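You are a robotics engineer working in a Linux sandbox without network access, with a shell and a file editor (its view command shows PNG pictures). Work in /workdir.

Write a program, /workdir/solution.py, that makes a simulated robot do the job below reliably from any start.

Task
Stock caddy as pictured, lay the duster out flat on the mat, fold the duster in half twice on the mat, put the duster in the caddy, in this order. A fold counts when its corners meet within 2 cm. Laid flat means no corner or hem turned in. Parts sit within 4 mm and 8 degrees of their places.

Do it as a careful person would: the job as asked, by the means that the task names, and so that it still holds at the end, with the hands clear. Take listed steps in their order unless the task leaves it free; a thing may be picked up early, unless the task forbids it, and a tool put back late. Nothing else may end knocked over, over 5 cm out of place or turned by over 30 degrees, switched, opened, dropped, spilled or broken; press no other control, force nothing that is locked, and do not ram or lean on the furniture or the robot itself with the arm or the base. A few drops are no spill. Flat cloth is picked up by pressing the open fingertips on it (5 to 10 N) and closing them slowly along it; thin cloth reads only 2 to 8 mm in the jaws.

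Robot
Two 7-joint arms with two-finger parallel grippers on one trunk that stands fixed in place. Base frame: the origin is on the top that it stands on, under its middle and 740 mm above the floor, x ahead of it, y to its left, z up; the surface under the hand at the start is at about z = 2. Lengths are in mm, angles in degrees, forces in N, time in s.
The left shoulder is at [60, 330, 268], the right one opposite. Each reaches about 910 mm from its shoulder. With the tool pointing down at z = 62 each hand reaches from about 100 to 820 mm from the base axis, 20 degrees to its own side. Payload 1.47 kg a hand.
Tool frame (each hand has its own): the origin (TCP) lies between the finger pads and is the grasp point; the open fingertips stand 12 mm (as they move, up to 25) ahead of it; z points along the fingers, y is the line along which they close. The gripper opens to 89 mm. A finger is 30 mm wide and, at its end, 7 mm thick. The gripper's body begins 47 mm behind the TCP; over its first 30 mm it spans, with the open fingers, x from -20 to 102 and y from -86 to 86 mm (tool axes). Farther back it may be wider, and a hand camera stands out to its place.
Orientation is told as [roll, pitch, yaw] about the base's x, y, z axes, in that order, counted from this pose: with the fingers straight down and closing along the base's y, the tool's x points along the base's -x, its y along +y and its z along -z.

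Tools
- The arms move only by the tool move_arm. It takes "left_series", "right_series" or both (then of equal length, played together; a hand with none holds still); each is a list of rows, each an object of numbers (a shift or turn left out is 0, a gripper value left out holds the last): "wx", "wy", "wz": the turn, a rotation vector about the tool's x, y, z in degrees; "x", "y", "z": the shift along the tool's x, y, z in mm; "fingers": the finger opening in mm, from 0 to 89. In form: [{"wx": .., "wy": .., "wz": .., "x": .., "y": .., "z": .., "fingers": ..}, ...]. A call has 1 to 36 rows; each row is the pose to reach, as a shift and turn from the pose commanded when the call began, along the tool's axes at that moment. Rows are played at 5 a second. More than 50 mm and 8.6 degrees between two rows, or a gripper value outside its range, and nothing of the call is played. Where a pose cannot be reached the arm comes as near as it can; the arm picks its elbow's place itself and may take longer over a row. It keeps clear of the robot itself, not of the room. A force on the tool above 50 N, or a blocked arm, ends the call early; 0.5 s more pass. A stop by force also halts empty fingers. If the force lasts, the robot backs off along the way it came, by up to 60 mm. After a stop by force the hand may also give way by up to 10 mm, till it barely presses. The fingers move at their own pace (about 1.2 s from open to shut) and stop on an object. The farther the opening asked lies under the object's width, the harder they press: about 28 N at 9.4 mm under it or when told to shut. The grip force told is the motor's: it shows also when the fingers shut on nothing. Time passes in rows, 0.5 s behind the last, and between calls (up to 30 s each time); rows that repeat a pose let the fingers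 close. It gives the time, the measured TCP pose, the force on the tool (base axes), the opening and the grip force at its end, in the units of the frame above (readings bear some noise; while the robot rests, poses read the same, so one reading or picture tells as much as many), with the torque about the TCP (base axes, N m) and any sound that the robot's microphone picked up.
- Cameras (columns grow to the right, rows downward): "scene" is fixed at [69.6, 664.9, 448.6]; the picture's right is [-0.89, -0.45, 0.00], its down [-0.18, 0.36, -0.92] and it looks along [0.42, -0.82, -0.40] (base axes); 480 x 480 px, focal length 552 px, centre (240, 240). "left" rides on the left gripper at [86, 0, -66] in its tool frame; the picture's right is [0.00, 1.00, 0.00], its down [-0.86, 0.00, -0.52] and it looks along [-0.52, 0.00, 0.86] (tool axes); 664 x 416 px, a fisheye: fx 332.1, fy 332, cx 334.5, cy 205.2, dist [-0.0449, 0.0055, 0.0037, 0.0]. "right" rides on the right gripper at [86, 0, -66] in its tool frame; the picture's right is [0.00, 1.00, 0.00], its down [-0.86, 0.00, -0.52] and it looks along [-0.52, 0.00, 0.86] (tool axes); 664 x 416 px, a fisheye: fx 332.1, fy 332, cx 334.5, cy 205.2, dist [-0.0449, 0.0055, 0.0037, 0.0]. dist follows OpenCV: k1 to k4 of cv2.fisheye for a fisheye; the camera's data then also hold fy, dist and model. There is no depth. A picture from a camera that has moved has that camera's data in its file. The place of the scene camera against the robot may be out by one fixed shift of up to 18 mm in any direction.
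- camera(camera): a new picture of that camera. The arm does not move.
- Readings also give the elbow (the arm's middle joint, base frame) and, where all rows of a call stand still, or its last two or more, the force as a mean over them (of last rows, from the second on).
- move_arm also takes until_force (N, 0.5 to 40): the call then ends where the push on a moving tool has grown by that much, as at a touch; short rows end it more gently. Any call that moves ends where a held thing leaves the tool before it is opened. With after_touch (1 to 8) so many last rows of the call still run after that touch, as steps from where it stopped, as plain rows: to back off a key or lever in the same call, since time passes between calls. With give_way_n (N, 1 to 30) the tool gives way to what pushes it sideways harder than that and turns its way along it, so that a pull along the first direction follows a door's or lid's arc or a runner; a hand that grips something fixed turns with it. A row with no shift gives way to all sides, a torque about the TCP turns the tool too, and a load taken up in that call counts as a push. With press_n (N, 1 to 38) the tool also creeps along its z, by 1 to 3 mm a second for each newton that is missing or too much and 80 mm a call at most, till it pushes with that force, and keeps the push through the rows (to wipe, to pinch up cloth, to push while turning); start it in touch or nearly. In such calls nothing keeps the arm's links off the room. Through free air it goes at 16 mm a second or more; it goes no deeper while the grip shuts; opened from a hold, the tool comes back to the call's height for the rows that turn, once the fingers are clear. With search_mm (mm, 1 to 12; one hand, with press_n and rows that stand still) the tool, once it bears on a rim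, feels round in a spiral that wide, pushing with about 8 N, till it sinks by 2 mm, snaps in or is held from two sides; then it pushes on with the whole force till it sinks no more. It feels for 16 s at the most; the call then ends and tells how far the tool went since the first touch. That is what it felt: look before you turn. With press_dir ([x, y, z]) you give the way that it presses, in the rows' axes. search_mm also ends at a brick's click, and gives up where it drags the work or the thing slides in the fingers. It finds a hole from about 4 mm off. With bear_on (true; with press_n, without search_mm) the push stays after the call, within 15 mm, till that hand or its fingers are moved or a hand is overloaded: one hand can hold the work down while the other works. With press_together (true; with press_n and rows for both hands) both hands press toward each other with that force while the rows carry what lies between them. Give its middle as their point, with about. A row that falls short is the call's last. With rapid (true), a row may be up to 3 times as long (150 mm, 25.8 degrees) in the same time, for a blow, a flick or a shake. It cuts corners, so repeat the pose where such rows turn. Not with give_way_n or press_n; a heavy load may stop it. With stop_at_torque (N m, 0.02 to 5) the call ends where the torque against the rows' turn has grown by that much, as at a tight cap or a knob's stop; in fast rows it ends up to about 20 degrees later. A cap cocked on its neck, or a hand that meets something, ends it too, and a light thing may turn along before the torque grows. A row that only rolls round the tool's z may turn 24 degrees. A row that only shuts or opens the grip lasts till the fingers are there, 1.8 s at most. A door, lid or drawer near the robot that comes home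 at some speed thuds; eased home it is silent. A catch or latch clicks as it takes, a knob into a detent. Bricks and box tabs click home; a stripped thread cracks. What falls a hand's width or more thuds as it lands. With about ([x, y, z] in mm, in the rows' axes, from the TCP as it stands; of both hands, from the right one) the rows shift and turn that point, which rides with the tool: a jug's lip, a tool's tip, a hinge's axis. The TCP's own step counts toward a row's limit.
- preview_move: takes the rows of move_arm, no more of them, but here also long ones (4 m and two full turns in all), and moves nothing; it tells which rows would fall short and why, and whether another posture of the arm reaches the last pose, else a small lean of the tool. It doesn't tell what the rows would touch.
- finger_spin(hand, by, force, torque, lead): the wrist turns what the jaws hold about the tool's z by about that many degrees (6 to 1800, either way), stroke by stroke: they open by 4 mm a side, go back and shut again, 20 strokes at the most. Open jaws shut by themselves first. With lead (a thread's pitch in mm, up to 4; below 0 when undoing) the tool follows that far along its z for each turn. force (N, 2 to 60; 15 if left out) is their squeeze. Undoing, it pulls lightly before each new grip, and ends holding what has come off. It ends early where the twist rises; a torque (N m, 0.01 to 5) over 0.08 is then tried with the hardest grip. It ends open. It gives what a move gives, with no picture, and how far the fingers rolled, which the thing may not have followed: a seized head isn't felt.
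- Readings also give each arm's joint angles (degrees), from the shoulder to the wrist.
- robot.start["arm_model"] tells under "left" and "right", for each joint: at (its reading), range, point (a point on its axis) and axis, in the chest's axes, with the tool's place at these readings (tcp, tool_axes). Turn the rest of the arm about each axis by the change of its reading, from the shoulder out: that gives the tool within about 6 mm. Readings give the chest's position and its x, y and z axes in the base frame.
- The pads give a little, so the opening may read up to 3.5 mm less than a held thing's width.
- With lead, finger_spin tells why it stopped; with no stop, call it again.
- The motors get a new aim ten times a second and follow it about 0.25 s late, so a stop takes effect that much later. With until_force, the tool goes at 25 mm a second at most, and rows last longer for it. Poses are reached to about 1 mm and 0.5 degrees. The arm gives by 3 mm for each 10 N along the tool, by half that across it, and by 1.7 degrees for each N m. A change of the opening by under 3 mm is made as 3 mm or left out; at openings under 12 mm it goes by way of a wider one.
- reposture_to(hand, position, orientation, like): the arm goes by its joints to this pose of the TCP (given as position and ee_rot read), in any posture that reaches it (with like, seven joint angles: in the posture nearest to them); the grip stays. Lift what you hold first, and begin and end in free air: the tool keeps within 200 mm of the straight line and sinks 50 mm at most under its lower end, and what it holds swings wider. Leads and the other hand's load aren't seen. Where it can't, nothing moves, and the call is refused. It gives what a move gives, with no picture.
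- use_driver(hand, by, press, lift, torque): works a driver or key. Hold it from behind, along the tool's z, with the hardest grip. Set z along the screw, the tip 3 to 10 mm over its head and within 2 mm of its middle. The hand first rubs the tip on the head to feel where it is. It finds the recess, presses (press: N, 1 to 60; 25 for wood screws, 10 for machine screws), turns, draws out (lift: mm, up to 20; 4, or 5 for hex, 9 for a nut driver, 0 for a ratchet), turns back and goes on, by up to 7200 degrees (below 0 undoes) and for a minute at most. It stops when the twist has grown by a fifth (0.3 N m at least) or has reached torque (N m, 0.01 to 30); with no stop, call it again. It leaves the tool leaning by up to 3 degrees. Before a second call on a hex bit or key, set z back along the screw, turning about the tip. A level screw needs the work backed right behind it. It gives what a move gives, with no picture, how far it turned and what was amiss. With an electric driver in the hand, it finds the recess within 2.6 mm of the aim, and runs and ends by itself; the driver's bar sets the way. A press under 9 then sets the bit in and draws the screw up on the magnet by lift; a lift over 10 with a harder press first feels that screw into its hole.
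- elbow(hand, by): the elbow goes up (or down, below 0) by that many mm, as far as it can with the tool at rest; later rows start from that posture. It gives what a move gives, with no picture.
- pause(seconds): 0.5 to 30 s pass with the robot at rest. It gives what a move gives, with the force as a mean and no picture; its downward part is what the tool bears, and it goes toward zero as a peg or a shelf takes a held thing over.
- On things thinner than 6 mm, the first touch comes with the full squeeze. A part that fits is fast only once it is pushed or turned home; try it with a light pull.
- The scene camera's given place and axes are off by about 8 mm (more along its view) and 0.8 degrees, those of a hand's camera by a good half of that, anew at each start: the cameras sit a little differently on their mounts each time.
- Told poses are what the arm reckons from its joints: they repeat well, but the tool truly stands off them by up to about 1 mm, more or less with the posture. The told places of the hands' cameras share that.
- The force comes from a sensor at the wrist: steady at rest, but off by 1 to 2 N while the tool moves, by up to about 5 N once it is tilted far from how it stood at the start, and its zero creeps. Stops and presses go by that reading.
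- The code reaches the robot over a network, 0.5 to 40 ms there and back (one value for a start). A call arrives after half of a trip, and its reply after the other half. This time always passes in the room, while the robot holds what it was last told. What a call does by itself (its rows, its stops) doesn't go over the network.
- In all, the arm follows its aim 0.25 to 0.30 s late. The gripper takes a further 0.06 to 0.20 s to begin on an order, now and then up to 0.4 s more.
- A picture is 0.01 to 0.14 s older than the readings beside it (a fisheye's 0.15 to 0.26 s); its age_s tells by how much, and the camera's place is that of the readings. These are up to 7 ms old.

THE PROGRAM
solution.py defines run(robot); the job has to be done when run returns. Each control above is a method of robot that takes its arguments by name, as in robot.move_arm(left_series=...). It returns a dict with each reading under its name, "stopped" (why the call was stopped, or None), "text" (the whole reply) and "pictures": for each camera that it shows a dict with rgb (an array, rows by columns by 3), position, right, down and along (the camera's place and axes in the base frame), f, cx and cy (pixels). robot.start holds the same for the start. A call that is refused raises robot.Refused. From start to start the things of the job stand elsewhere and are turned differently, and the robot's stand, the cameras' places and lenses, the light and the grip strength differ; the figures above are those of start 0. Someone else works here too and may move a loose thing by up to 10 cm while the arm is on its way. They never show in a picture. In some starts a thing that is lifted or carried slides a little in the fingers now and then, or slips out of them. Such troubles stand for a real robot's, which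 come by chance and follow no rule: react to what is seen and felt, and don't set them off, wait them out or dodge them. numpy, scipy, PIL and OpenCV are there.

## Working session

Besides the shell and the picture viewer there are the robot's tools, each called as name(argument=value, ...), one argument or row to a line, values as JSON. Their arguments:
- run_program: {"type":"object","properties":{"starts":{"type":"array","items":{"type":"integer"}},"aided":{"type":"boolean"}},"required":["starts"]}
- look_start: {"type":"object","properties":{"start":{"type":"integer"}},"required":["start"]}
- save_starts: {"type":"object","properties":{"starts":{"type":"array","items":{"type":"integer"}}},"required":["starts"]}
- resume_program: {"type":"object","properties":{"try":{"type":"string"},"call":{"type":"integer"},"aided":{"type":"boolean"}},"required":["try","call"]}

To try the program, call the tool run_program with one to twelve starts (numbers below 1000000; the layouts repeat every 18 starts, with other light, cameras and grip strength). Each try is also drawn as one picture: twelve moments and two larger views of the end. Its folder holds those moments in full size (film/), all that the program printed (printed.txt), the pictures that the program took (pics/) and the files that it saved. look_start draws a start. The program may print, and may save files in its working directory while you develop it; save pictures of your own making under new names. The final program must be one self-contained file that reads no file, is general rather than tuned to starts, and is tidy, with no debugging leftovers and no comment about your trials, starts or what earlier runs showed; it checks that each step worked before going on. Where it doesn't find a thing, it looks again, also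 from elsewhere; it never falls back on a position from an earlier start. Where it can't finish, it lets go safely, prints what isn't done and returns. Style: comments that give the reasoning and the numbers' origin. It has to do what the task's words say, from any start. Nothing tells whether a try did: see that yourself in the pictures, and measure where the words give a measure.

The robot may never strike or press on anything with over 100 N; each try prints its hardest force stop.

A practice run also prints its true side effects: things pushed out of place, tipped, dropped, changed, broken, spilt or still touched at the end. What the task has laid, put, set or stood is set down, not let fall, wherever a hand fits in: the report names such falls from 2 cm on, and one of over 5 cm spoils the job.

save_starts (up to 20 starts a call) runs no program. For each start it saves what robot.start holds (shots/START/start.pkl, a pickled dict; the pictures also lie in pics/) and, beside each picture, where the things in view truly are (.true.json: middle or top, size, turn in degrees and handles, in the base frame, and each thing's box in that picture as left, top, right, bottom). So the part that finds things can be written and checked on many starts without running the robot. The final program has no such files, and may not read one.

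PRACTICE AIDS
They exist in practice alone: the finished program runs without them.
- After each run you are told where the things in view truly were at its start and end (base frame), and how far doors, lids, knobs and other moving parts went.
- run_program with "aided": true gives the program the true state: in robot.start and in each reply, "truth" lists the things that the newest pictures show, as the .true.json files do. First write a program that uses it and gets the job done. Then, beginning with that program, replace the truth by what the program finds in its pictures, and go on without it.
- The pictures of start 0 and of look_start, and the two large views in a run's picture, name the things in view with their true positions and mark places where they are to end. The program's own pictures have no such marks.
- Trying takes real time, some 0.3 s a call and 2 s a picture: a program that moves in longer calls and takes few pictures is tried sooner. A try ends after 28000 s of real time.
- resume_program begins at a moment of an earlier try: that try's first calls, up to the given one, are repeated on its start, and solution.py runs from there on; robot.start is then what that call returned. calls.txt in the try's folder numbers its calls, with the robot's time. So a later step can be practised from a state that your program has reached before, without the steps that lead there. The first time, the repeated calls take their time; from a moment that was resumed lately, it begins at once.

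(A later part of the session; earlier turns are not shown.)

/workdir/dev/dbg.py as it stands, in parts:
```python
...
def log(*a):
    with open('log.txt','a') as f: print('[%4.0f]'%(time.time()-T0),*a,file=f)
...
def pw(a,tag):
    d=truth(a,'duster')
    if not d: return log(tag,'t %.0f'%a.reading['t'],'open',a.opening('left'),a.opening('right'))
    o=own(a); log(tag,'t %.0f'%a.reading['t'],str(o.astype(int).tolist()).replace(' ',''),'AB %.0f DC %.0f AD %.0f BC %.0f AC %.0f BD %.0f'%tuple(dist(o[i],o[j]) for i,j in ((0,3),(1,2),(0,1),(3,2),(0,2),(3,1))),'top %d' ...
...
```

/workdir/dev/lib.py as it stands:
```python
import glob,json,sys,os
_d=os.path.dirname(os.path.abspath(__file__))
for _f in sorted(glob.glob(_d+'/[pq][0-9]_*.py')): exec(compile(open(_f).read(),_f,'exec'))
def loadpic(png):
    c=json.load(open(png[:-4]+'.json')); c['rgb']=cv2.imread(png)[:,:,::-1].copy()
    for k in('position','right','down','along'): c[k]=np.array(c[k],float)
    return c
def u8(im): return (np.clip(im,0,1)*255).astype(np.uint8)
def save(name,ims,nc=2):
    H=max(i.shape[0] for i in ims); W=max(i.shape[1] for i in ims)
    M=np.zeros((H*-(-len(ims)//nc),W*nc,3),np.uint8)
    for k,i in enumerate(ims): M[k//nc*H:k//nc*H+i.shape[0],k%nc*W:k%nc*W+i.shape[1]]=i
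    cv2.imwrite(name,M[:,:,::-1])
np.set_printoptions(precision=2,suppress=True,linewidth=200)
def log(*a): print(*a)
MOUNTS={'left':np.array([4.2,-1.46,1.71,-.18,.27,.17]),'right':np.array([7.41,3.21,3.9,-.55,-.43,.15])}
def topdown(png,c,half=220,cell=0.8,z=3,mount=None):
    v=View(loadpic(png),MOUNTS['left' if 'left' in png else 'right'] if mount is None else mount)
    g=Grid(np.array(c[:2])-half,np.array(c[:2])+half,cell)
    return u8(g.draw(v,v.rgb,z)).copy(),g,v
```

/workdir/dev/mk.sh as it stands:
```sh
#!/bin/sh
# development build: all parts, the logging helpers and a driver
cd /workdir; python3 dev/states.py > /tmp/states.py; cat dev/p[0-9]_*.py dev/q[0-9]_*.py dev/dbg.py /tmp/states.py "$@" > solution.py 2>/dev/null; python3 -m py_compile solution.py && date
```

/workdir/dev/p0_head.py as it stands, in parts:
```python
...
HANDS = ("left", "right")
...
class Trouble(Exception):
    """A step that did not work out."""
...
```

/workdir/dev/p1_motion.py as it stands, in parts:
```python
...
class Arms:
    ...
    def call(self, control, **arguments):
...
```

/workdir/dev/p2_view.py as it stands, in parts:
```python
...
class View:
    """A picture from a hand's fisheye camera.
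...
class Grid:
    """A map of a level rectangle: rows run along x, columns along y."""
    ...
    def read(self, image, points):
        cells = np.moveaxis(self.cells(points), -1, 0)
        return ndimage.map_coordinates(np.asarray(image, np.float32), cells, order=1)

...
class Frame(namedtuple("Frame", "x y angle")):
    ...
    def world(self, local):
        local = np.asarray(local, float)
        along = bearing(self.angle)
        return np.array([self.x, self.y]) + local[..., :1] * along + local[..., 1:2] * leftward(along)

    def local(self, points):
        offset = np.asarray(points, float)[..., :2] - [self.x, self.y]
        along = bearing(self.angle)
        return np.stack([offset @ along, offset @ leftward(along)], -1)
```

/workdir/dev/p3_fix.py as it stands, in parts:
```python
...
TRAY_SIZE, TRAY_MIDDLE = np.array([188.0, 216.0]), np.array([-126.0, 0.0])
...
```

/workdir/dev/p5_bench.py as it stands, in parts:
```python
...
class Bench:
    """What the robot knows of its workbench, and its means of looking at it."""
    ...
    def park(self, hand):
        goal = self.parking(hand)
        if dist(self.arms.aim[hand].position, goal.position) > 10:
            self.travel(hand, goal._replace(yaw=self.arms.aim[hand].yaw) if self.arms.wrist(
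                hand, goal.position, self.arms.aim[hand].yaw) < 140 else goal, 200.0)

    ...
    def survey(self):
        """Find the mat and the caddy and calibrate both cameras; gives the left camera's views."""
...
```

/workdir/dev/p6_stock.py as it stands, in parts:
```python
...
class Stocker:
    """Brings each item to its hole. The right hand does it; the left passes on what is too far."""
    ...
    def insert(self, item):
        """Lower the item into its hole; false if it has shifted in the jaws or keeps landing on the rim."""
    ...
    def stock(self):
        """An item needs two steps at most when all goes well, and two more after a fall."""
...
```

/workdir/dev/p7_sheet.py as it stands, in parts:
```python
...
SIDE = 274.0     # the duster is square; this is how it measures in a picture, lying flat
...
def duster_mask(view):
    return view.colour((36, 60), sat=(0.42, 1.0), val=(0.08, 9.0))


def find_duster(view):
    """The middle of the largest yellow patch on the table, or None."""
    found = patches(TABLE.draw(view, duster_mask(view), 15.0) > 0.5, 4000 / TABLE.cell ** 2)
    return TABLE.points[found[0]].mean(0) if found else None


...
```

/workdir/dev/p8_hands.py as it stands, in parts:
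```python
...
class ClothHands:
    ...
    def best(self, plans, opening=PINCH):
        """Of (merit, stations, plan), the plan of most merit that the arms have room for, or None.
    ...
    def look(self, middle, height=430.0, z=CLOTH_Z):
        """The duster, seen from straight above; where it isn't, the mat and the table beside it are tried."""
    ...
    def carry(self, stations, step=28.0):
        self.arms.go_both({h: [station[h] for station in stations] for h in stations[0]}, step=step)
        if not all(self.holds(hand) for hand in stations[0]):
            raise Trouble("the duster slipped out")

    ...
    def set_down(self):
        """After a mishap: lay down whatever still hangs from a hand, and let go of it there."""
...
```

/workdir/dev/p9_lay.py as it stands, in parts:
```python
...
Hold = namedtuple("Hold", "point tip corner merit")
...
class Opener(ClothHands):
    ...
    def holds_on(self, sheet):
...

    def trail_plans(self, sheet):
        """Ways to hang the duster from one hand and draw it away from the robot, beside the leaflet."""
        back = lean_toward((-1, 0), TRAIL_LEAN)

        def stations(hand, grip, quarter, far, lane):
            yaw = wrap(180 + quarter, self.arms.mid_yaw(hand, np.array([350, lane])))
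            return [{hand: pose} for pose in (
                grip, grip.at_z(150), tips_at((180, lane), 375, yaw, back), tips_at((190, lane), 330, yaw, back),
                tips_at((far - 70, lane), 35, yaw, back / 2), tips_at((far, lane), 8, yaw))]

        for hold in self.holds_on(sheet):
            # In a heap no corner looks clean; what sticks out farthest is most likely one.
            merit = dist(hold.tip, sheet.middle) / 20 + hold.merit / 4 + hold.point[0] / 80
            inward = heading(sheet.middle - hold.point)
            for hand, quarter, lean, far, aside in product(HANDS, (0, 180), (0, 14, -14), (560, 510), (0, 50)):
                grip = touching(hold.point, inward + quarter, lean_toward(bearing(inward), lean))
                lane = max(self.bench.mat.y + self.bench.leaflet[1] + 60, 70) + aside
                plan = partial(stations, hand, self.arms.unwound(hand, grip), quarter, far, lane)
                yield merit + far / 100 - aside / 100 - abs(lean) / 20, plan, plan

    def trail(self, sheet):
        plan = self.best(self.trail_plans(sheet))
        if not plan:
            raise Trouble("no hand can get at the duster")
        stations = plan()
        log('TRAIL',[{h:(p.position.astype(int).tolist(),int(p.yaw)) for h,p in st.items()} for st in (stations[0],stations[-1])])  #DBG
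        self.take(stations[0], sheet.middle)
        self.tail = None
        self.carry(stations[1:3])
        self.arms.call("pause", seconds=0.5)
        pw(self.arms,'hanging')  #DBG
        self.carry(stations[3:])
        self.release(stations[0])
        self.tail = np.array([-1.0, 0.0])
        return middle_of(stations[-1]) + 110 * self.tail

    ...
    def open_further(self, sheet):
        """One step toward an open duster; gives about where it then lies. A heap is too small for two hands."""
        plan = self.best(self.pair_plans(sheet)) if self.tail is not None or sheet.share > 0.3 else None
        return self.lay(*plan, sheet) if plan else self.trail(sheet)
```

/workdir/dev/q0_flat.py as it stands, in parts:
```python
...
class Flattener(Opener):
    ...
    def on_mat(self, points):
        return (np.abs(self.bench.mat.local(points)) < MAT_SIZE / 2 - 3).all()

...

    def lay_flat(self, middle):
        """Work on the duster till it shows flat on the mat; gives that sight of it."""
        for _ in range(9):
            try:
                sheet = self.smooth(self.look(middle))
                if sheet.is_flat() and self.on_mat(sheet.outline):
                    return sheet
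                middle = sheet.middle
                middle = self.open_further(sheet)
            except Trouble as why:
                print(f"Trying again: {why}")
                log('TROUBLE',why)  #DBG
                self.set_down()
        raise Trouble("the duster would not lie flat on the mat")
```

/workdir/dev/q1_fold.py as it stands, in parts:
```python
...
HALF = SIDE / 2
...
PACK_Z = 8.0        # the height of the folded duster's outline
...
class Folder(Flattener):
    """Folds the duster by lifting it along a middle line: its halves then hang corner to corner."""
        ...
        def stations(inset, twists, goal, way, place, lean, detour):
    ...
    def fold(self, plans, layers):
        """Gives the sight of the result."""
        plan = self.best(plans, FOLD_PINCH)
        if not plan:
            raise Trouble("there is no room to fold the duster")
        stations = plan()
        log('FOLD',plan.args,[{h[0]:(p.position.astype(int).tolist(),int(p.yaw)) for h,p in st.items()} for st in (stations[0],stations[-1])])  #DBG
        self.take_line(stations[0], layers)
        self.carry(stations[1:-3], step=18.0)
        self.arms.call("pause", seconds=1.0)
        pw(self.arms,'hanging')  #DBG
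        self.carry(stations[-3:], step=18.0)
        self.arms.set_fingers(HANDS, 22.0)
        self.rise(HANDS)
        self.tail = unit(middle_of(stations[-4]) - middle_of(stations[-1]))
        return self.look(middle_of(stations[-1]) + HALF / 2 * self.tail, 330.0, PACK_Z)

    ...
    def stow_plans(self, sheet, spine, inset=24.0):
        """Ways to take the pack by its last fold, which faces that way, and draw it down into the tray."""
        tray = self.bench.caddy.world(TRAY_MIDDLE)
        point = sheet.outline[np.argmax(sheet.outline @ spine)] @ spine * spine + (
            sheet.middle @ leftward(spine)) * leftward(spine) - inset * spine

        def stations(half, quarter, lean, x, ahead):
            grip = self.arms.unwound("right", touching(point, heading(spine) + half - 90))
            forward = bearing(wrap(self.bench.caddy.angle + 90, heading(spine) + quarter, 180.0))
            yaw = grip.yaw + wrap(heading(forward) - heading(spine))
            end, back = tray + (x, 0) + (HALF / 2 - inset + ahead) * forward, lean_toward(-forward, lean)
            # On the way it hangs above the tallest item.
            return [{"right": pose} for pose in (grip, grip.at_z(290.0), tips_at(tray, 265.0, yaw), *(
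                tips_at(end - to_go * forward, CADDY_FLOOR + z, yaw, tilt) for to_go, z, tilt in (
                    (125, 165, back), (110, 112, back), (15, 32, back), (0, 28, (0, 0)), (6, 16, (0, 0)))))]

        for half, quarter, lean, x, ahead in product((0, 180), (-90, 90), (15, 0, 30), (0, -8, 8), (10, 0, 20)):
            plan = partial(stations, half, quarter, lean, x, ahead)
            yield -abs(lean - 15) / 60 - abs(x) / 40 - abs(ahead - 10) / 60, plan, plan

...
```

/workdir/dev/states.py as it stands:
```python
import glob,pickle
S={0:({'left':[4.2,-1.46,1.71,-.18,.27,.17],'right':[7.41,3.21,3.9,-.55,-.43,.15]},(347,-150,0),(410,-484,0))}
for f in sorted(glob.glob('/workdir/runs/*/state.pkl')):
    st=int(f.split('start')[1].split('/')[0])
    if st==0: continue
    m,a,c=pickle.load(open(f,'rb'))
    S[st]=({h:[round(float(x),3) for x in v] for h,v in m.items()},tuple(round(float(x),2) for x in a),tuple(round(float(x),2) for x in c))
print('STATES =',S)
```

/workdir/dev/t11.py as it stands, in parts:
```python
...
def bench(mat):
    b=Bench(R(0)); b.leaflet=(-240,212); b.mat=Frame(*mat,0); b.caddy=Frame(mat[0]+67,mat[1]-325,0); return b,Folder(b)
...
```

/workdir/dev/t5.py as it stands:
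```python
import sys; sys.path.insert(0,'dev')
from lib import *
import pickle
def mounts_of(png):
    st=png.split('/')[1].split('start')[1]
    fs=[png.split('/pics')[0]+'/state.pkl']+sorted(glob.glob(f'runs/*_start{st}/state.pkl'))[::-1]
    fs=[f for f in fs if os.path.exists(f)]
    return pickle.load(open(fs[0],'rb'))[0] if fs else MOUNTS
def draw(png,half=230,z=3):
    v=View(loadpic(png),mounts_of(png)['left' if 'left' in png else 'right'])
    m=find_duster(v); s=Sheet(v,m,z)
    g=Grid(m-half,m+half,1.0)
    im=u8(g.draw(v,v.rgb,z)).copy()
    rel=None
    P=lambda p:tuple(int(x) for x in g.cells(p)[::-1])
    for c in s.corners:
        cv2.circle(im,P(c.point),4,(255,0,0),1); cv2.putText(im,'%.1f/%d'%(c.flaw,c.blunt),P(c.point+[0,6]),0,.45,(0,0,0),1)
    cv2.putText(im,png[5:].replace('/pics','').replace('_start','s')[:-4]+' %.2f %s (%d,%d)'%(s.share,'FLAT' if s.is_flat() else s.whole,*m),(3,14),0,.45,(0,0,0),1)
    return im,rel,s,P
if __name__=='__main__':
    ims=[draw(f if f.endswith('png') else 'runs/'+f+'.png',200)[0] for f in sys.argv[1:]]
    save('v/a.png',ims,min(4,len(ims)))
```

```bash
cd /workdir; cut -c1-230 runs/058_start4/log.txt
```

```text
[   8] LOOK 0.95 t 673 [[242,76,1],[469,35,1],[519,-199,9],[246,-201,5]] AB 277 DC 239 AD 231 BC 273 AC 390 BD 325 top 12 0.96 open 88.8 0.0
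[   8]     False [271. 228. 270. 269.] [ 3. 48.  5.  6.] 30.5 S.SS [380. -62.   1.] [274. 274.] [0.3, 0.5, 0.6, 2.5]
[   8] DRAW [{'r': [358, -184]}, {'r': [331, -366]}]
[  57] slid None [array([0.1, 1.1, 3.3])] t 690 [[217,-103,3],[461,-99,7],[493,-368,8],[220,-380,4]] AB 277 DC 271 AD 244 BC 273 AC 383 BD 370 top 28 0.94 open 88.8 0.0
[  76] LOOK 0.94 t 699 [[217,-103,3],[461,-99,7],[492,-369,8],[220,-380,4]] AB 277 DC 272 AD 244 BC 272 AC 383 BD 370 top 27 0.94 open 88.8 0.0
[  76]     False [267. 240. 271. 269.] [ 6. 27. 12.  7.] 17.5 SSSS [ 350. -238.    2.] [271. 278.] [0.5, 0.5, 0.7, 1.9]
[  76] STRETCH 1 [{'l': [445, -106], 'r': [233, -110]}, {'l': [474, -90], 'r': [218, -99]}]
[ 104] squared from [  92.  -35.  -44.  162.  -32.   50. -106.] in 1.7 t=716.2 right [233.9, -109.9, 109.9] [0.0, 0.0, 1.2] F [0.0, -0.1, 0.1] open 0.0 22.2 q [51, -27, 0, 163, 0, 43, -129] 
[ 141] slid None [array([-2.2,  0. ,  3.2]), array([ 3.3, -1.5,  2.7])] t 726 [[204,-93,2],[487,-85,2],[491,-363,7],[221,-371,4]] AB 279 DC 278 AD 283 BC 270 AC 394 BD 391 top 10 1.0 open 0.0 0.0
[ 169] LOOK 0.98 t 739 [[202,-97,3],[476,-86,9],[491,-359,8],[221,-371,4]] AB 275 DC 273 AD 274 BC 270 AC 390 BD 382 top 11 0.99 open 88.3 0.0
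[ 169]     True [270. 271. 269. 266.] [ 2.  6.  5. 10.] 6.9 SSSS [ 346. -227.    3.] [273. 276.] [0.3, 0.4, 0.5, 0.7]
[ 170] FLAT 738.8
[ 172] FOLD (18, {'left': 180.0, 'right': 180.0}, 0, -1, (-4, 80), 20.0, 0) [{'l': ([340, -111, 28], 273), 'r': ([354, -344, 28], 273)}, {'l': ([458, -104, 34], 180), 'r': ([224, -104, 34], 180)}]
[ 230]   level l0.2 r0.6 l0.1 r0.1
[ 301] pinched [2.4, 2.4] t 778 [[219,-94,3],[461,-87,9],[475,-363,9],[236,-371,3]] AB 278 DC 276 AD 242 BC 239 AC 371 BD 362 top 17 0.88 open 2.4 2.4
[ 337] hanging t 785 [[482,-270,26],[472,-275,34],[200,-296,33],[206,-269,31]] AB 276 DC 273 AD 14 BC 28 AC 283 BD 266 top 165 0.11 open 2.4 2.4
[ 380] LOOK 0.49 t 799 [[482,-232,7],[473,-236,12],[200,-234,14],[206,-231,2]] AB 276 DC 273 AD 11 BC 14 AC 282 BD 267 top 17 0.5 open 88.8 21.6
[ 380]     False [128. 272. 131. 276.] [10.  2.  8.  4.] 6.4 SSSS [ 340. -169.   -0.] [280. 136.] [0.4, 0.7, 0.9, 1.5]
[ 380] FOLDED1 799.2 [279.79 135.72]
[ 383] FOLD (7, {'left': 180.0, 'right': 0.0}, 90, 1, (40, 80), 20.0, 0) [{'l': ([339, -108, 28], 269), 'r': ([339, -229, 28], 89)}, {'l': ([451, -109, 34], 270), 'r': ([452, -231, 34], 90)}]
[ 401] squared from [-24. -32.  47. 159.  30.  48.  87.] in 1.6 t=812.7 right [338.9, -229.8, 109.6] [0.2, 0.1, 89.8] F [0.1, -0.4, 0.0] open 46.4 0.0 q [18, -23, 1, 160, 0, 42, 109] 
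[ 428]   level l-0.0 r-0.3
[ 494] pinched [2.4, 2.4] t 830 [[470,-232,6],[457,-236,11],[218,-229,9],[218,-227,2]] AB 252 DC 239 AD 14 BC 7 AC 252 BD 239 top 23 0.44 open 1.9 2.4
[ 507] released t 832 [[480,-233,6],[469,-236,12],[204,-230,6],[208,-228,2]] AB 272 DC 265 AD 13 BC 6 AC 276 BD 261 top 18 0.49 open 53.7 54.3
[ 570]   level l0.3 r-0.5 l0.1 r-0.6 l0.3 r0.4
[ 654] pinched [3.2, 9.2] t 868 [[460,-229,6],[449,-231,12],[228,-236,9],[229,-232,2]] AB 231 DC 221 AD 13 BC 8 AC 232 BD 220 top 31 0.41 open 3.2 8.9
[ 664] released t 870 [[466,-219,6],[458,-221,12],[219,-227,9],[221,-222,2]] AB 245 DC 239 AD 10 BC 9 AC 247 BD 237 top 30 0.42 open 3.2 62.4
[ 710]   level r-0.1
[ 755] pinched [4.1] t 886 [[461,-226,6],[446,-231,10],[230,-236,8],[233,-233,2]] AB 228 DC 216 AD 16 BC 7 AC 231 BD 213 top 32 0.4 open 3.2 4.1
[ 795] hanging t 892 [[282,-218,26],[277,-226,42],[260,-234,42],[265,-224,37]] AB 21 DC 19 AD 19 BC 12 AC 32 BD 13 top 175 0.07 open 3.2 4.1
[ 843] LOOK 0.26 t 906 [[328,-221,3],[337,-230,2],[329,-237,13],[331,-228,7]] AB 9 DC 15 AD 13 BC 11 AC 19 BD 8 top 29 0.26 open 88.8 22.4
[ 843]     False [130. 135. 132. 136.] [ 3. 15. 11.  4.] 8.3 SS.S [ 399. -168.   -1.] [140. 143.] [0.4, 1.0, 1.5, 1.6]
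[ 843] FOLDED2 905.6 [139.57 142.67]
[ 855] relocate [ 1.84  1.18 -0.16]
[ 855] STOW (180, -90, 15, 0, 10) [{'r': ([444, -169, 28], -269, array([0., 0.]))}, {'r': ([289, -509, 193], -360, array([15., -0.]))}, {'r': ([289, -622, 45], -360, array([0., 0.]))}]
[ 910]   level r-1.1 r-0.9 r-1.2 r-0.9 r0.6 r-0.5
[ 965] pinched [5.7] t 937 [[340,-228,5],[352,-236,2],[349,-238,15],[346,-229,13]] AB 10 DC 13 AD 15 BC 10 AC 17 BD 14 top 37 0.22 open 88.8 4.9
[ 991] lifted t 940 [[434,-234,152],[438,-228,156],[419,-242,171],[428,-223,158]] AB 14 DC 28 AD 8 BC 25 AC 25 BD 11 top 288 0.08 open 88.8 3.5
[1036] hanging t 948 [[224,-484,61],[231,-491,64],[219,-470,83],[236,-480,68]] AB 14 DC 31 AD 10 BC 25 AC 27 BD 13 top 195 0.09 open 88.8 3.5
[1070] down t 952 [[220,-531,5],[219,-541,5],[217,-534,12],[236,-526,8]] AB 17 DC 10 AD 10 BC 21 AC 8 BD 23 top 47 0.2 open 88.8 3.5
[1081] released t 954 [[220,-531,5],[220,-541,5],[217,-534,11],[236,-526,8]] AB 17 DC 10 AD 10 BC 21 AC 7 BD 22 top 41 0.23 open 88.8 45.6
[1094] LOOK 0.24 t 960 [[220,-531,5],[220,-541,5],[217,-535,11],[236,-527,8]] AB 17 DC 9 AD 10 BC 21 AC 8 BD 21 top 35 0.24 open 88.8 88.8
[1094]     False [131. 134. 127. 128.] [ 7.  9. 10. 11.] 7.2 SSSS [ 289. -595.    2.] [141. 137.] [0.7, 1.4, 1.7, 1.8]
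[1094] STOWED 959.8 [141.16 137.29] [ -0.22 -20.65]
```

View /workdir/runs/058_start4/film.png

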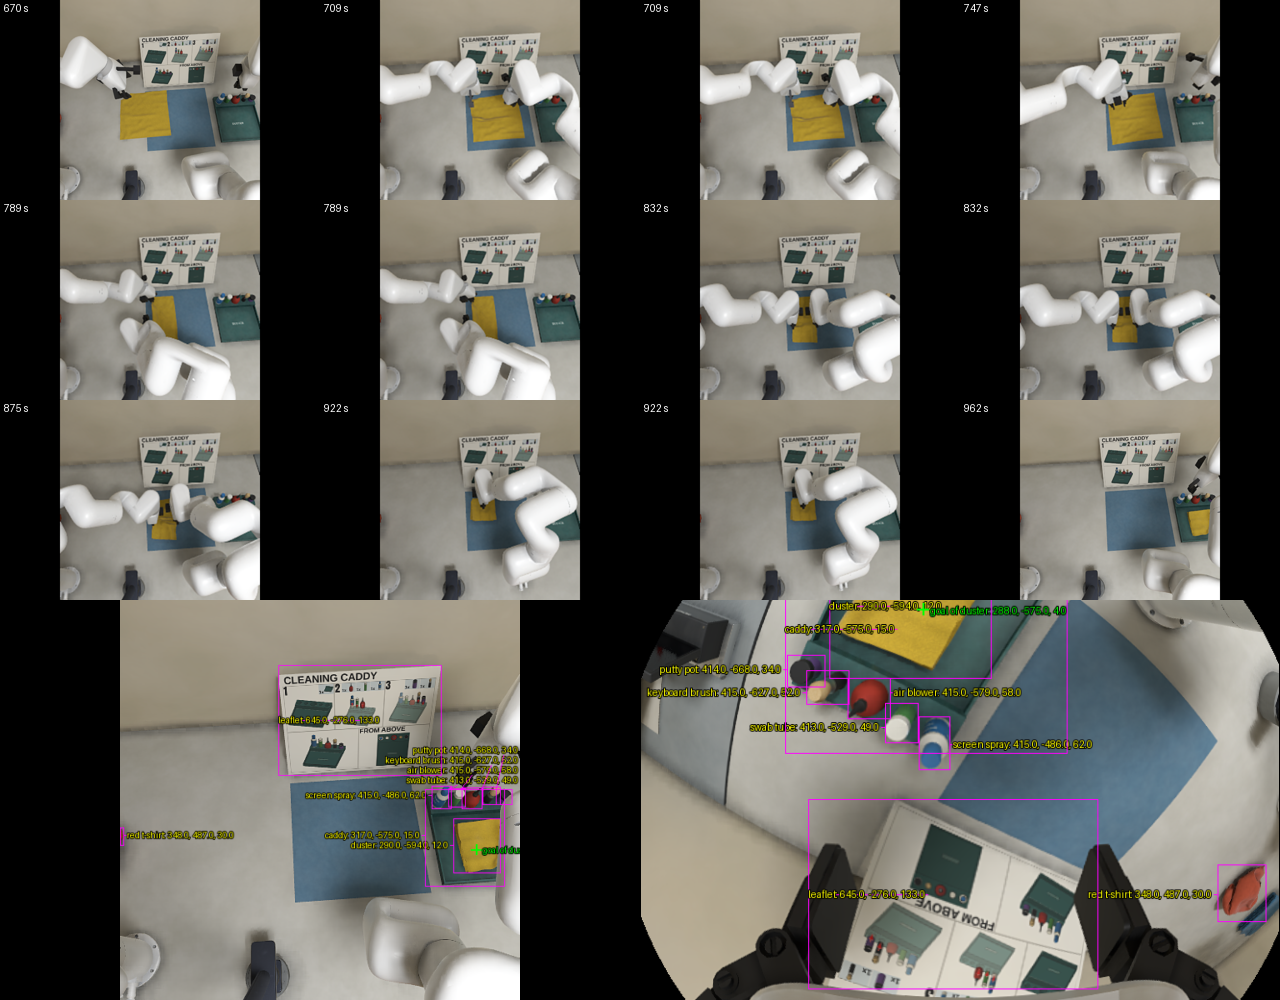

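```bash
cd /workdir; cat dev/p6_stock.py
```

```text
# ---------------------------------------------------------------------------------------------
# Stocking the caddy
# ---------------------------------------------------------------------------------------------

CARRY_Z = 150.0   # a carried item's foot passes 30 mm over the tallest item in the caddy
JAW_PLAY = 18.0   # the jaws come down this much wider than the item
GOOD_FIT = 0.42   # the overlap from which a sighting counts; true ones reach 0.5 to 0.9
HOLE_DEPTH = CADDY_TOP - CADDY_FLOOR


class HemmedIn(Trouble):
    """An item has too little room round it."""


class Stocker:
    """Brings each item to its hole. The right hand does it; the left passes on what is too far."""

    def __init__(self, bench, views):
        self.bench, self.arms = bench, bench.arms
        self.filled = set()
        self.seen = {}
        self.note(views)

    def floor(self, point):
        return MAT_Z if (np.abs(self.bench.mat.local(point)) < MAT_SIZE / 2).all() else 0.0

    def open_table(self, point):
        """Whether a loose item can be there: not in the leaflet, which shows look-alikes, nor in the holes."""
        x, y = self.bench.mat.local(point)
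        in_leaflet = x > LEAFLET_FOOT and self.bench.leaflet[0] < y < self.bench.leaflet[1] - 20
        in_holes = (np.abs(self.bench.caddy.local(point)) < (35, 115)).all()
        in_reach = min(self.arms.radius(h, point) for h in HANDS) < FARTHEST + 100
        return x < WALL and in_reach and not in_leaflet and not in_holes

    def loose(self):
        return [item for item in ITEMS if item.hole not in self.filled]

    def note(self, views):
        """Take the best sighting of each loose item in these views; gives the items seen."""
        found = {item: find_item(views, item, self.open_table, self.floor) for item in self.loose()}
        fresh = {item: seen for item, seen in found.items() if seen.score > GOOD_FIT}
        for item,s in found.items(): logitem(self.arms,item,s)  #DBG
        self.seen.update(fresh)
        return fresh

    def search(self, item):
        """Look over the table from several sides; true as soon as the item shows."""
        self.seen.pop(item, None)
        for hand, aside, yaw in (("right", (60, 60), -270), ("left", (60, 620), 270), ("left", (-20, 380), 20),
                                 ("left", (220, 400), 180), ("right", (60, -60), -180), ("right", (40, -240), -90)):
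            self.bench.park(other(hand))
            goal = camera_pose(at_height(self.bench.mat.world(aside), 400.0), yaw, 8.0)
            try:
                self.bench.travel(hand, goal, TRAVEL_Z, fingers=OPEN)
            except Trouble as why:
                print(f"Looking from where the hand got to: {why}")
            if item in self.note([self.bench.look(hand)]):
                return True
        return False

    def lies(self, item):
        return self.seen[item].axis[2] < 0.5

    def grasp_pose(self, item, foot, yaw):
        return Pose(foot + UP * grasp_height(item), yaw)

    def grasps(self, item):
        """The poses that take the item: a standing one from any side, a lying one across its axis."""
        foot, axis, _ = self.seen[item]
        if not self.lies(item):
            return [self.grasp_pose(item, foot, yaw) for yaw in range(0, 360, 10)]
        middle = foot + 0.4 * item.height * axis
        z = self.floor(middle) + 4 + tip_reach(item.width)
        return [Pose(at_height(middle, z), heading(axis) + side) for side in (0, 180)]

    def clearance(self, item, pose):
        """The room that the open hand has at a pose, from the furniture and the other items."""
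        points = hand_points(pose, item.width + JAW_PLAY)
        return min([self.bench.room(points),
                    *(room_from(points, near, *seen[:2]) for near, seen in self.seen.items() if near != item)])

    def plan_grasp(self, item, hovering):
        """The hand and the pose that take the item with most room. A hand that hovers over it is preferred."""
        options = []
        for hand in HANDS:
            for pose in (self.arms.unwound(hand, grasp) for grasp in self.grasps(item)):
                here = hand == hovering and abs(pose.yaw - self.arms.aim[hand].yaw) < 5 + 15 * self.lies(item)
                farthest = FARTHEST + (15 if hand == "left" else -25) + 15 * here
                wrist = self.arms.wrist(hand, pose.position, pose.yaw)
                if NEAREST < self.arms.radius(hand, pose.position) < farthest and wrist < WRIST_RANGE:
                    room = self.clearance(item, pose)
                    # More than 15 mm of room is of no use; then the right hand, which saves passing
                    # the item on, and a yaw near the one at the caddy decide.
                    merit = min(room, 15.0) + 8 * (hand == "right") + 11 * (here and room > 3)
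                    merit -= abs(abs(pose.yaw) - 240) / 100 + max(wrist - 140, 0) / 5
                    options.append((merit, room, here, hand, pose))
        _, room, here, hand, pose = max(options, key=lambda option: option[0], default=(0, -99, False, None, None))
        if room < -3:
            raise HemmedIn(f"no hand can get at the {item.name}")
        return hand, pose, here and dist(pose.position[:2], self.arms.aim[hand].position[:2]) < 15

    def hover(self, item):
        """Bring a hand over the item until a look from there confirms the grasp; gives both."""
        hovering = None
        for _ in range(6):
            if item not in self.seen and not self.search(item):
                raise Trouble(f"the {item.name} was not found")
            hand, grasp, confirmed = self.plan_grasp(item, hovering)
            log('plan',item.name,hand,round(grasp.yaw),'room %.0f'%self.clearance(item,grasp),confirmed)  #DBG
            if confirmed:
                return hand, grasp
            self.bench.park(other(hand))
            self.bench.move(hand, grasp.at_z(max(i.height for i in ITEMS) + 42), fingers=OPEN)
            hovering = hand
            if item not in self.note([self.bench.look(hand)]):
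                hovering = None
                del self.seen[item]
        raise Trouble(f"the {item.name} is not where it seems to be")

    def holds(self, hand, item):
        return abs(self.arms.opening(hand) - item.width) < 0.3 * item.width and self.arms.squeeze(hand) > 3

    def take(self, hand, item, grasp):
        """Come down along the fingers, feeling for anything in the way, and shut them on the item."""
        arms, back = self.arms, -grasp.axes[:, 2]
        above = grasp.moved(back * (arms.aim[hand].position[2] - grasp.position[2]) / back[2])
        del self.seen[item]
        arms.go(hand, above, fingers=item.width + JAW_PLAY)
        if arms.follow({hand: [grasp]}, step=5.0, until_force=6.0):
            arms.set_fingers([hand], item.width - 14)
        show(arms,hand,'shut')  #DBG
        if not self.holds(hand, item):
            raise Trouble(f"the fingers missed the {item.name}")

    def carry(self, hand, item, goal):
        """Lift the item and bring it over a goal, a grasp pose."""
        above = goal.moved(UP * CARRY_Z)
        self.bench.move(hand, above, above.position[2], step=35.0)
        if not self.holds(hand, item):
            raise Trouble(f"the {item.name} slipped out")

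    def set_down(self, hand, item, goal):
        """Lower the item till it touches; it may have slid down in the fingers, so the last 25 mm are felt."""
        self.arms.go(hand, goal.moved(UP * 25), step=30.0)
        self.arms.follow({hand: [goal.moved(UP * -15)]}, step=5.0, until_force=3.0)
        show(self.arms,hand,'set down')  #DBG
        self.let_go(hand, item)

    def let_go(self, hand, item):
        self.arms.set_fingers([hand], item.width + JAW_PLAY)
        now = self.arms.aim[hand]
        clear = now.moved(-80 * now.axes[:, 2])
        self.arms.go(hand, clear, clear.at_z(max(clear.position[2], 165.0)))

    def free_spot(self, item, spots):
        """The first of these places on the mat with no other item near."""
        places = [at_height(self.bench.mat.world(spot), MAT_Z) for spot in spots]
        return max(places, key=lambda place: min(
            [130.0, *(dist(place, seen.foot) for near, seen in self.seen.items() if near != item)]))

    def stand(self, hand, item):
        """Stand the item on the mat, where both hands have room, to be gripped afresh."""
        foot = self.free_spot(item, ((50, 110), (-40, 130), (50, 20)))
        goals = [self.arms.unwound(hand, self.grasp_pose(item, foot, yaw)) for yaw in range(0, 360, 10)]
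        goal = min(goals, key=lambda pose: abs(pose.yaw - self.arms.aim[hand].yaw) + 30 * max(
            25 - min(self.clearance(item, pose), self.arms.ease(hand, pose)), 0))
        self.carry(hand, item, goal)
        # If it has turned in the jaws, the hand leans so that the item stands upright all the same.
        tool = self.arms.aim[hand]
        held = ItemFit(self.bench.look(hand), item).held(tool)
        upright = turn(np.degrees(np.arccos(min(held.axis[2], 1.0))) * unit(np.cross(held.axis, UP)))
        log('stand',item.name,held)  #DBG
        self.set_down(hand, item, Pose.from_axes(foot + upright @ (tool.position - held.foot), upright @ tool.axes))
        self.seen[item] = Sighting(foot, UP, 1.0)

    def ready_to_raise(self, item):
        """Whether a lying item is on the mat's middle with its top to the left."""
        foot, axis, _ = self.seen[item]
        return abs(wrap(heading(axis) - 90)) < 25 and (np.abs(self.bench.mat.local(foot) - (50, 0)) < 70).all()

    def lay_ready(self, hand, item, grasp):
        """Take a lying item straight from above and lay it where there is room to raise it."""
        foot, axis, _ = self.seen[item]
        place = self.free_spot(item, ((60, 40), (20, 10), (100, 10)))
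        goal = Pose(at_height(place, grasp.position[2] - self.floor(grasp.position) + MAT_Z),
                    grasp.yaw + 90 - heading(axis))
        self.take(hand, item, grasp)
        self.carry(hand, item, goal)
        self.set_down(hand, item, goal)
        along = np.array([0.0, 1.0, 0.0])
        self.seen[item] = Sighting(place + UP * item.width / 2 - 0.4 * item.height * along, along, 1.0)

    def raise_up(self, item):
        """Take a lying item with the hand leaning 50 degrees over its top; a quarter turn then stands it up."""
        foot, axis, _ = self.seen[item]
        height = 0.7 * item.grip + 12
        # The leaning finger's lowest corner is 19 mm under the pad's middle, which is 11 mm ahead of the TCP.
        pad = at_height(foot + height * axis, MAT_Z + 22)
        grasp = Pose(pad, heading(axis), lean_toward(-axis, 50))
        grasp = grasp.moved(-11 * grasp.axes[:, 2])
        self.bench.park("left")
        self.bench.move("right", grasp.moved(-70 * grasp.axes[:, 2]), fingers=item.width + JAW_PLAY)
        self.take("right", item, grasp)
        upright = turn(90 * np.cross(axis, UP))
        place = at_height(foot, MAT_Z)
        goal = Pose.from_axes(place + upright @ (grasp.position - foot), upright @ grasp.axes)
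        self.arms.go("right", grasp.moved(UP * 90), goal.moved(UP * 60), step=25.0)
        self.set_down("right", item, goal)
        self.seen[item] = Sighting(place, UP, 1.0)

    def check_caddy(self, view, caddy):
        """Correct a guess at the caddy's place by the rims of its empty holes; false if they are not there."""
        for reach in (4.0, 2.0):
            rims = hole_rims(view, caddy, reach, self.filled)
            if len(rims[1]) < 14:
                return False
            # Two holes or fewer tell the caddy's turn less well than it is known already.
            free = 3 if len(set(rims[1])) > 2 else 2
            fit = least_squares(lambda p: softened(off_hole_rims(view, rims, Frame(*p, *caddy[free:])), 0.3),
                                caddy[:free])
            caddy = Frame(*fit.x, *caddy[free:])
        log('caddy',np.array(caddy)-self.bench.caddy,len(rims[1]),round(np.median(np.abs(fit.fun)),2))  #DBG
        if np.median(np.abs(fit.fun)) > 0.4:
            return False
        self.bench.caddy = caddy
        return True

    def seat_pose(self, item):
        """The jaws close across the row of holes, and the camera is on the side of the empty ones."""
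        caddy = self.bench.caddy
        return self.grasp_pose(item, at_height(hole_places(caddy)[item.hole], CADDY_FLOOR), caddy.angle + 90)

    def over_hole(self, item):
        """Hold the item over its hole, wherever the caddy now is; gives the view from there."""
        for _ in range(3):
            self.carry("right", item, self.seat_pose(item))
            view = self.bench.look("right")
            if self.check_caddy(view, self.bench.caddy):
                return view
            self.bench.relocate_caddy()
        raise Trouble("the caddy's holes were not found")

    def insert(self, item):
        """Lower the item into its hole; false if it has shifted in the jaws or keeps landing on the rim."""
        arms = self.arms
        held = ItemFit(self.over_hole(item), item).held(arms.aim["right"])
        if dist(held.foot, arms.aim["right"].position - UP * grasp_height(item)) > 5:
            log('SHIFTED',item.name,held)  #DBG
            return False
        seat = self.seat_pose(item)
        # The last 50 mm over the rim are felt, since a slide straight down hardly shows on some items.
        arms.go("right", seat.moved(UP * (HOLE_DEPTH + 50)), step=30.0)
        for _ in range(6):
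            arms.call("pause", seconds=0.5)
            idle = arms.torque("right")
            arms.follow({"right": [seat.moved(UP * -6)]}, step=5.0, until_force=4.0)
            show(arms,'right','touch %s'%(arms.pose('right').position-seat.position).round(1))  #DBG
            # The holes are only 1.5 mm wider than the items: a light push gets a foot past the edge.
            for _ in range(7):
                before = arms.pose("right").position[2]
                if before > seat.position[2] + 2:
                    arms.press({"right": [{"z": 0.0}] * 4}, 5.0)
                    show(arms,'right','push %s %s'%((arms.pose('right').position-seat.position).round(1),arms.torque('right')-idle))  #DBG
                if arms.pose("right").position[2] > before - 2:
                    break
            if not self.holds("right", item):
                raise Trouble(f"the {item.name} slipped out")
            if arms.pose("right").position[2] < seat.position[2] + HOLE_DEPTH / 2:
                self.let_go("right", item)
                return True
            # The torque tells on which side the foot stands on the rim; the hole is on the other.
            aside = unit(np.cross(arms.torque("right") - idle, UP))
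            arms.go("right", arms.aim["right"].moved(UP * 7))
            seat = seat.moved(1.2 * aside)
            arms.go("right", seat.at_z(arms.aim["right"].position[2]))
        return False

    def seated(self, item):
        """Whether the item shows in its hole, or at least nowhere else."""
        hole = at_height(hole_places(self.bench.caddy)[item.hole], CADDY_FLOOR)
        seen = ItemFit(self.bench.look("right"), item).refine(lambda p: (at_height(p, CADDY_FLOOR), UP), hole[:2], (3, 3))
        log('seated',item.name,(seen.foot-hole).round(1),round(seen.score,2),(truth(self.arms,item.name) or {}).get('centre'))  #DBG
        if (seen.score > 0.25 and dist(seen.foot, hole) < 8) or not self.search(item):
            self.seen[item] = Sighting(hole, UP, 1.0)
            return True
        return False

    def advance(self, item):
        """Bring the item one step nearer to its hole."""
        hand, grasp = self.hover(item)
        if not self.lies(item):
            self.take(hand, item, grasp)
            if hand == "left" or not self.insert(item):
                self.stand(hand, item)
            elif self.seated(item):
                self.filled.add(item.hole)
        elif self.ready_to_raise(item):
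            self.raise_up(item)
        else:
            self.lay_ready(hand, item, grasp)

    def free_hands(self, item):
        """After a mishap: set down what is still held, and rise clear."""
        for hand in HANDS:
            now = self.arms.aim[hand]
            if self.holds(hand, item):
                try:
                    self.stand(hand, item)
                except Trouble:
                    self.set_down(hand, item, self.arms.aim[hand].at_z(grasp_height(item)))
            elif now.position[2] < 150:
                self.let_go(hand, item)

    def stock(self):
        """An item needs two steps at most when all goes well, and two more after a fall."""
        for item in ITEMS * 3:
            for _ in range(7):
                if item.hole in self.filled:
                    break
                try:
                    self.advance(item)
                except HemmedIn as why:
                    print(f"Taking the others first: {why}")
                    break
                except Trouble as why:
                    print(f"Trying again: {why}")
                    log('TROUBLE',why)  #DBG
                    self.free_hands(item)
                    if item not in self.seen and not self.search(item):
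                        break
        if self.loose():
            raise Trouble("not in the caddy: " + ", ".join(item.name for item in self.loose()))
```

```bash
cd /workdir; ls runs/054_start4 runs/058_start4 runs/058_start4/pics | head -60; N=5 SC=1 python3 dev/t9.py runs/058_start4; cat dev/t9.py
```

```text
runs/054_start4:
calls.txt
film
film.png
log.txt
pics
printed.txt
solution.py
state.pkl

runs/058_start4:
calls.txt
film
film.png
log.txt
pics
printed.txt
solution.py

runs/058_start4/pics:
362_left.json
362_left.png
365_left.json
365_left.png
377_left.json
377_left.png
395_left.json
395_left.png
417_left.json
417_left.png
461_left.json
461_left.png
465_right.json
465_right.png
488_right.json
488_right.png
# maps of the duster looks after stocking, one row a run
import sys; sys.path.insert(0,'dev')
from t5 import *
N=int(os.environ.get('N',6)); SC=float(os.environ.get('SC',0.72)); ims=[]
for R in sys.argv[1:]:
    row=[]
    for f in sorted(glob.glob(R+'/pics/*.png'))[::-1]:
        if 'scene' in f or len(row)>=N: continue
        c=json.load(open(f[:-4]+'.json'))
        if c['along'][2]>-0.93: break
        try: row.append(draw(f,200)[0])
        except Exception: pass
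    row=row[::-1]; ims+=row+[np.zeros((400,400,3),np.uint8)]*(N-len(row))
save('v/a.png',[cv2.resize(i,None,fx=SC,fy=SC,interpolation=cv2.INTER_AREA) for i in ims],N)
```

```bash
cd /workdir; cat > dev/t13.py <<'E'
# zoomed, contrast-stretched top views of given pictures
import sys; sys.path.insert(0,'dev')
from t5 import *
ims=[]
H=int(os.environ.get('H',150)); Z=float(os.environ.get('Z',8)); K=float(os.environ.get('K',0.6))
for png in sys.argv[1:]:
    v=View(loadpic(png),mounts_of(png)['left' if 'left' in png else 'right'])
    m=find_duster(v); g=Grid(m-H,m+H,K); im=g.draw(v,v.rgb,Z)
    y=im[...,0]+im[...,1]; s=g.draw(v,duster_mask(v),Z)>.5; lo,hi=np.percentile(y[s],(0.5,99.5))
    out=np.where(s[...,None],np.clip((y-lo)/(hi-lo),0,1)[...,None]*[1,1,.6],im*.6)
    ims.append(u8(out))
save('v/a.png',ims,int(os.environ.get('N',3)))
E
python3 dev/t13.py runs/058_start4/pics/{395_left,417_left,461_left,488_right}.png; N=2 python3 dev/t13.py runs/058_start4/pics/{395_left,417_left,461_left,488_right}.png
```

```text
(no output)
```

View /workdir/v/a.png

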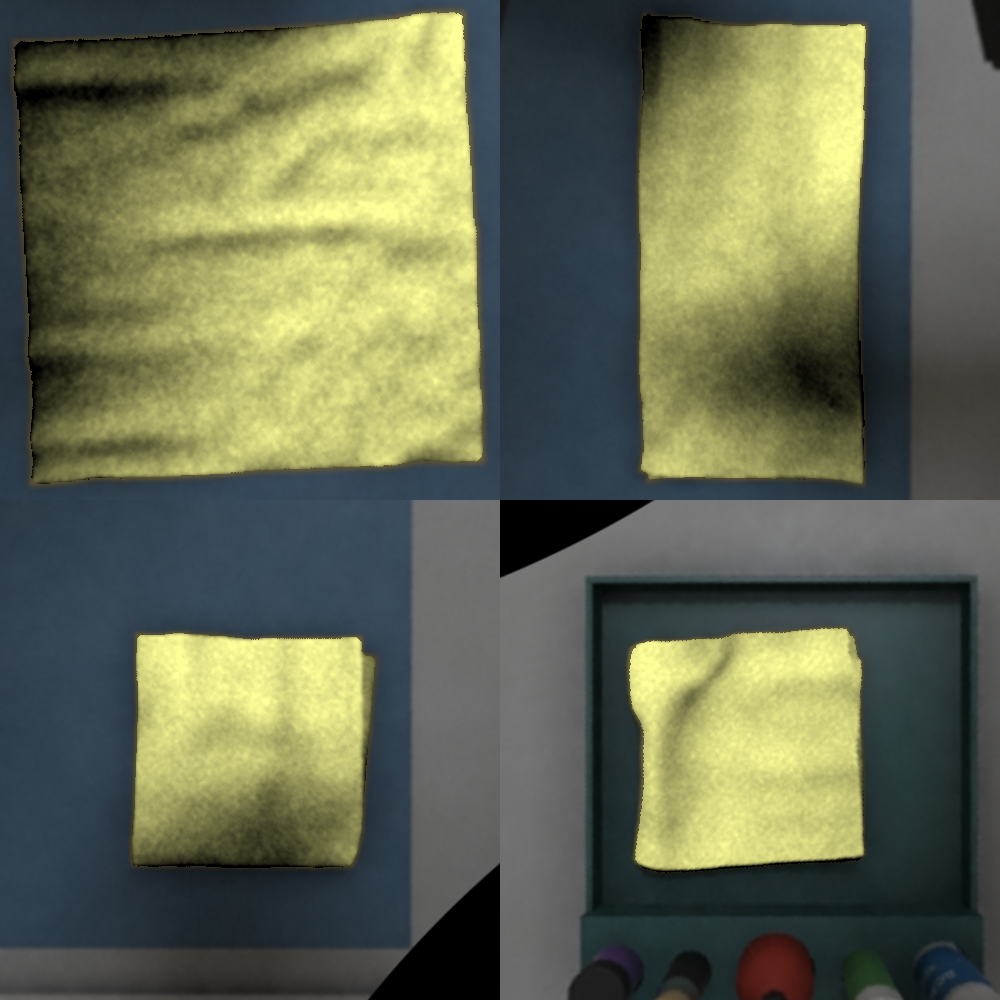

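```bash
cd /workdir; python3 - <<'E'
s=open('dev/q1_fold.py').read()
s=s.replace('''        self.arms.call("pause", seconds=1.0)
        pw(self.arms,'hanging')  #DBG
        self.carry(stations[-3:], step=18.0)''','''        self.arms.call("pause", seconds=1.0)  #DBG
        pw(self.arms,'hung1')  #DBG
        self.arms.call("pause", seconds=2.5)
        pw(self.arms,'hung3')  #DBG
        self.carry(stations[-3:], step=18.0)''')
s=s.replace("(0, -8, 8), (10, 0, 20)):","(0, -8, 8), (0, 10, 20)):").replace("abs(ahead - 10) / 60","ahead / 60")
s=s.replace('''        arms.call("pause", seconds=1.0)
        pw(arms,'hanging')  #DBG''','''        arms.call("pause", seconds=2.5)
        pw(arms,'hung')  #DBG''')
s=s.rstrip()+'''

    def is_pack(self, sheet, folds):
        """Whether the duster shows folded so often. Corners 20 mm apart make the pack at least 10 mm too wide."""
        spare = np.sort(sheet.size) - (HALF, SIDE / folds)
        log('  PACK',folds,spare.round(),round(sheet.share*SIDE**2/np.prod(sheet.size),3))  #DBG
        return -20 < spare.min() and spare.max() < 14 and sheet.share * SIDE ** 2 > 0.88 * np.prod(sheet.size)

    def in_tray(self, sheet):
        return (np.abs(self.bench.caddy.local(sheet.outline) - TRAY_MIDDLE) < TRAY_SIZE / 2 + 2).all()

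    def put_away(self, middle):
        """Lay the duster flat, fold it twice and stow it. What isn't a neat pack on the way is opened again."""
        folds, sheet = 0, None
        for _ in range(9):
            if folds == 0:
                sheet = self.lay_flat(middle, folded=sheet is not None and sheet.share < 0.7)
            try:
                sheet = (self.fold_once, self.fold_again, self.stow)[folds](sheet)
                if folds == 2 and self.is_pack(sheet, 2) and self.in_tray(sheet):
                    return
                folds = min(folds + 1, 2)
            except Trouble as why:
                print(f"Trying again: {why}")
                log('TROUBLE',why)  #DBG
                self.set_down()
                sheet = self.look(sheet.middle, z=PACK_Z)
            if not (folds and self.is_pack(sheet, folds) and self.on_mat(sheet.outline)):
                log('REDO')  #DBG
                folds, middle, self.tail = 0, sheet.middle, None
        raise Trouble("the duster would not stay folded")


'''
open('dev/q1_fold.py','w').write(s)

s=open('dev/p9_lay.py').read()
s=s.replace('''    def trail_plans(self, sheet):''','''    def trail_plans(self, sheet, holds):''').replace('''        for hold in self.holds_on(sheet):
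            # In a heap''','''        for hold in holds:
            # In a heap''')
s=s.replace('''    def trail(self, sheet):
        plan = self.best(self.trail_plans(sheet))''','''    def trail(self, sheet, holds):
        plan = self.best(self.trail_plans(sheet, holds))''')
s=s.replace('''if plan else self.trail(sheet)
''','''if plan else self.trail(sheet, self.holds_on(sheet))

    def unfold(self, sheet):
        """Taken by its edges, a folded duster would stay folded; so its top layer is lifted by the middle."""
        points = sheet.box.world(np.array([(0, 0), (0, 30), (0, -30), (30, 0), (-30, 0)]))
        return self.trail(sheet, [Hold(point, sheet.middle, None, 0.0) for point in points])
''')
open('dev/p9_lay.py','w').write(s)

s=open('dev/q0_flat.py').read()
s=s.replace('''    def lay_flat(self, middle):''','''    def lay_flat(self, middle, folded):''')
s=s.replace('''                middle = self.open_further(sheet)
''','''                middle, folded = self.unfold(sheet) if folded else self.open_further(sheet), False
''')
open('dev/q0_flat.py','w').write(s)
E
grep -n "TRAY_SIZE\s*=\|TRAY_SIZE," dev/p3_fix.py | head -3
cat > dev/d2.py <<'E'
def drive(robot):
    b=Bench(robot); a=b.arms
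    views=b.survey(); log('t',b.arms.reading['t'],b.mat,b.caddy,b.leaflet)
    pickle.dump((b.mounts,tuple(b.mat),tuple(b.caddy)),open('state.pkl','wb'))
    mid=find_duster(views[0])
    Stocker(b,views).stock()
    log('STOCKED',a.reading['t']); f=Folder(b)
    f.put_away(np.array(mid,float)); log('DONE',a.reading['t'])
    for h in HANDS: b.park(h)
E
sed -n 1,30p dev/p3_fix.py
```

```text
14:TRAY_SIZE, TRAY_MIDDLE = np.array([188.0, 216.0]), np.array([-126.0, 0.0])
# ---------------------------------------------------------------------------------------------
# The mat, the caddy and the cameras' mounts
# ---------------------------------------------------------------------------------------------

TABLE = Grid((-100, -900), (900, 700), 3.0)
MAT_SIZE = np.array([346.0, 356.0])
MAT_Z = 2.0
# The caddy, about the middle of its row of holes. Its dimensions were measured in pictures.
CADDY_TOP = 30.0
CADDY_FLOOR = 4.0
HOLE_Y = np.array([90.0, 46.0, -3.0, -50.5, -91.0])
HOLE_RADIUS = np.array([16.75, 12.75, 21.75, 11.75, 14.75])
CADDY_SIZE, CADDY_MIDDLE = np.array([256.0, 226.0]), np.array([-97.0, 0.0])
TRAY_SIZE, TRAY_MIDDLE = np.array([188.0, 216.0]), np.array([-126.0, 0.0])


def mat_mask(view):
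    return view.colour((190, 230), sat=(0.22, 0.75), val=(0.2, 1.1))


def caddy_mask(view):
    return view.colour((150, 195), sat=(0.18, 1.0), val=(0.03, 0.7))


def find_mat(view):
    """The mat as the large blue patch of the right size, or None."""
    for patch in patches(TABLE.draw(view, mat_mask(view), MAT_Z) > 0.5, 0.6 * MAT_SIZE.prod() / TABLE.cell ** 2):
        patch = ndimage.binary_opening(patch, iterations=4)
        centre, size, angle = cv2.minAreaRect(TABLE.outline(patch).astype(np.float32))
        if np.abs(np.array(size) - MAT_SIZE.mean()).max() < 30:
```

```bash
cd /workdir; sh dev/mk.sh dev/d2.py; python3 dev/t10.py fold | grep -c stow
```

```text
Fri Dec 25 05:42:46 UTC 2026
5
```

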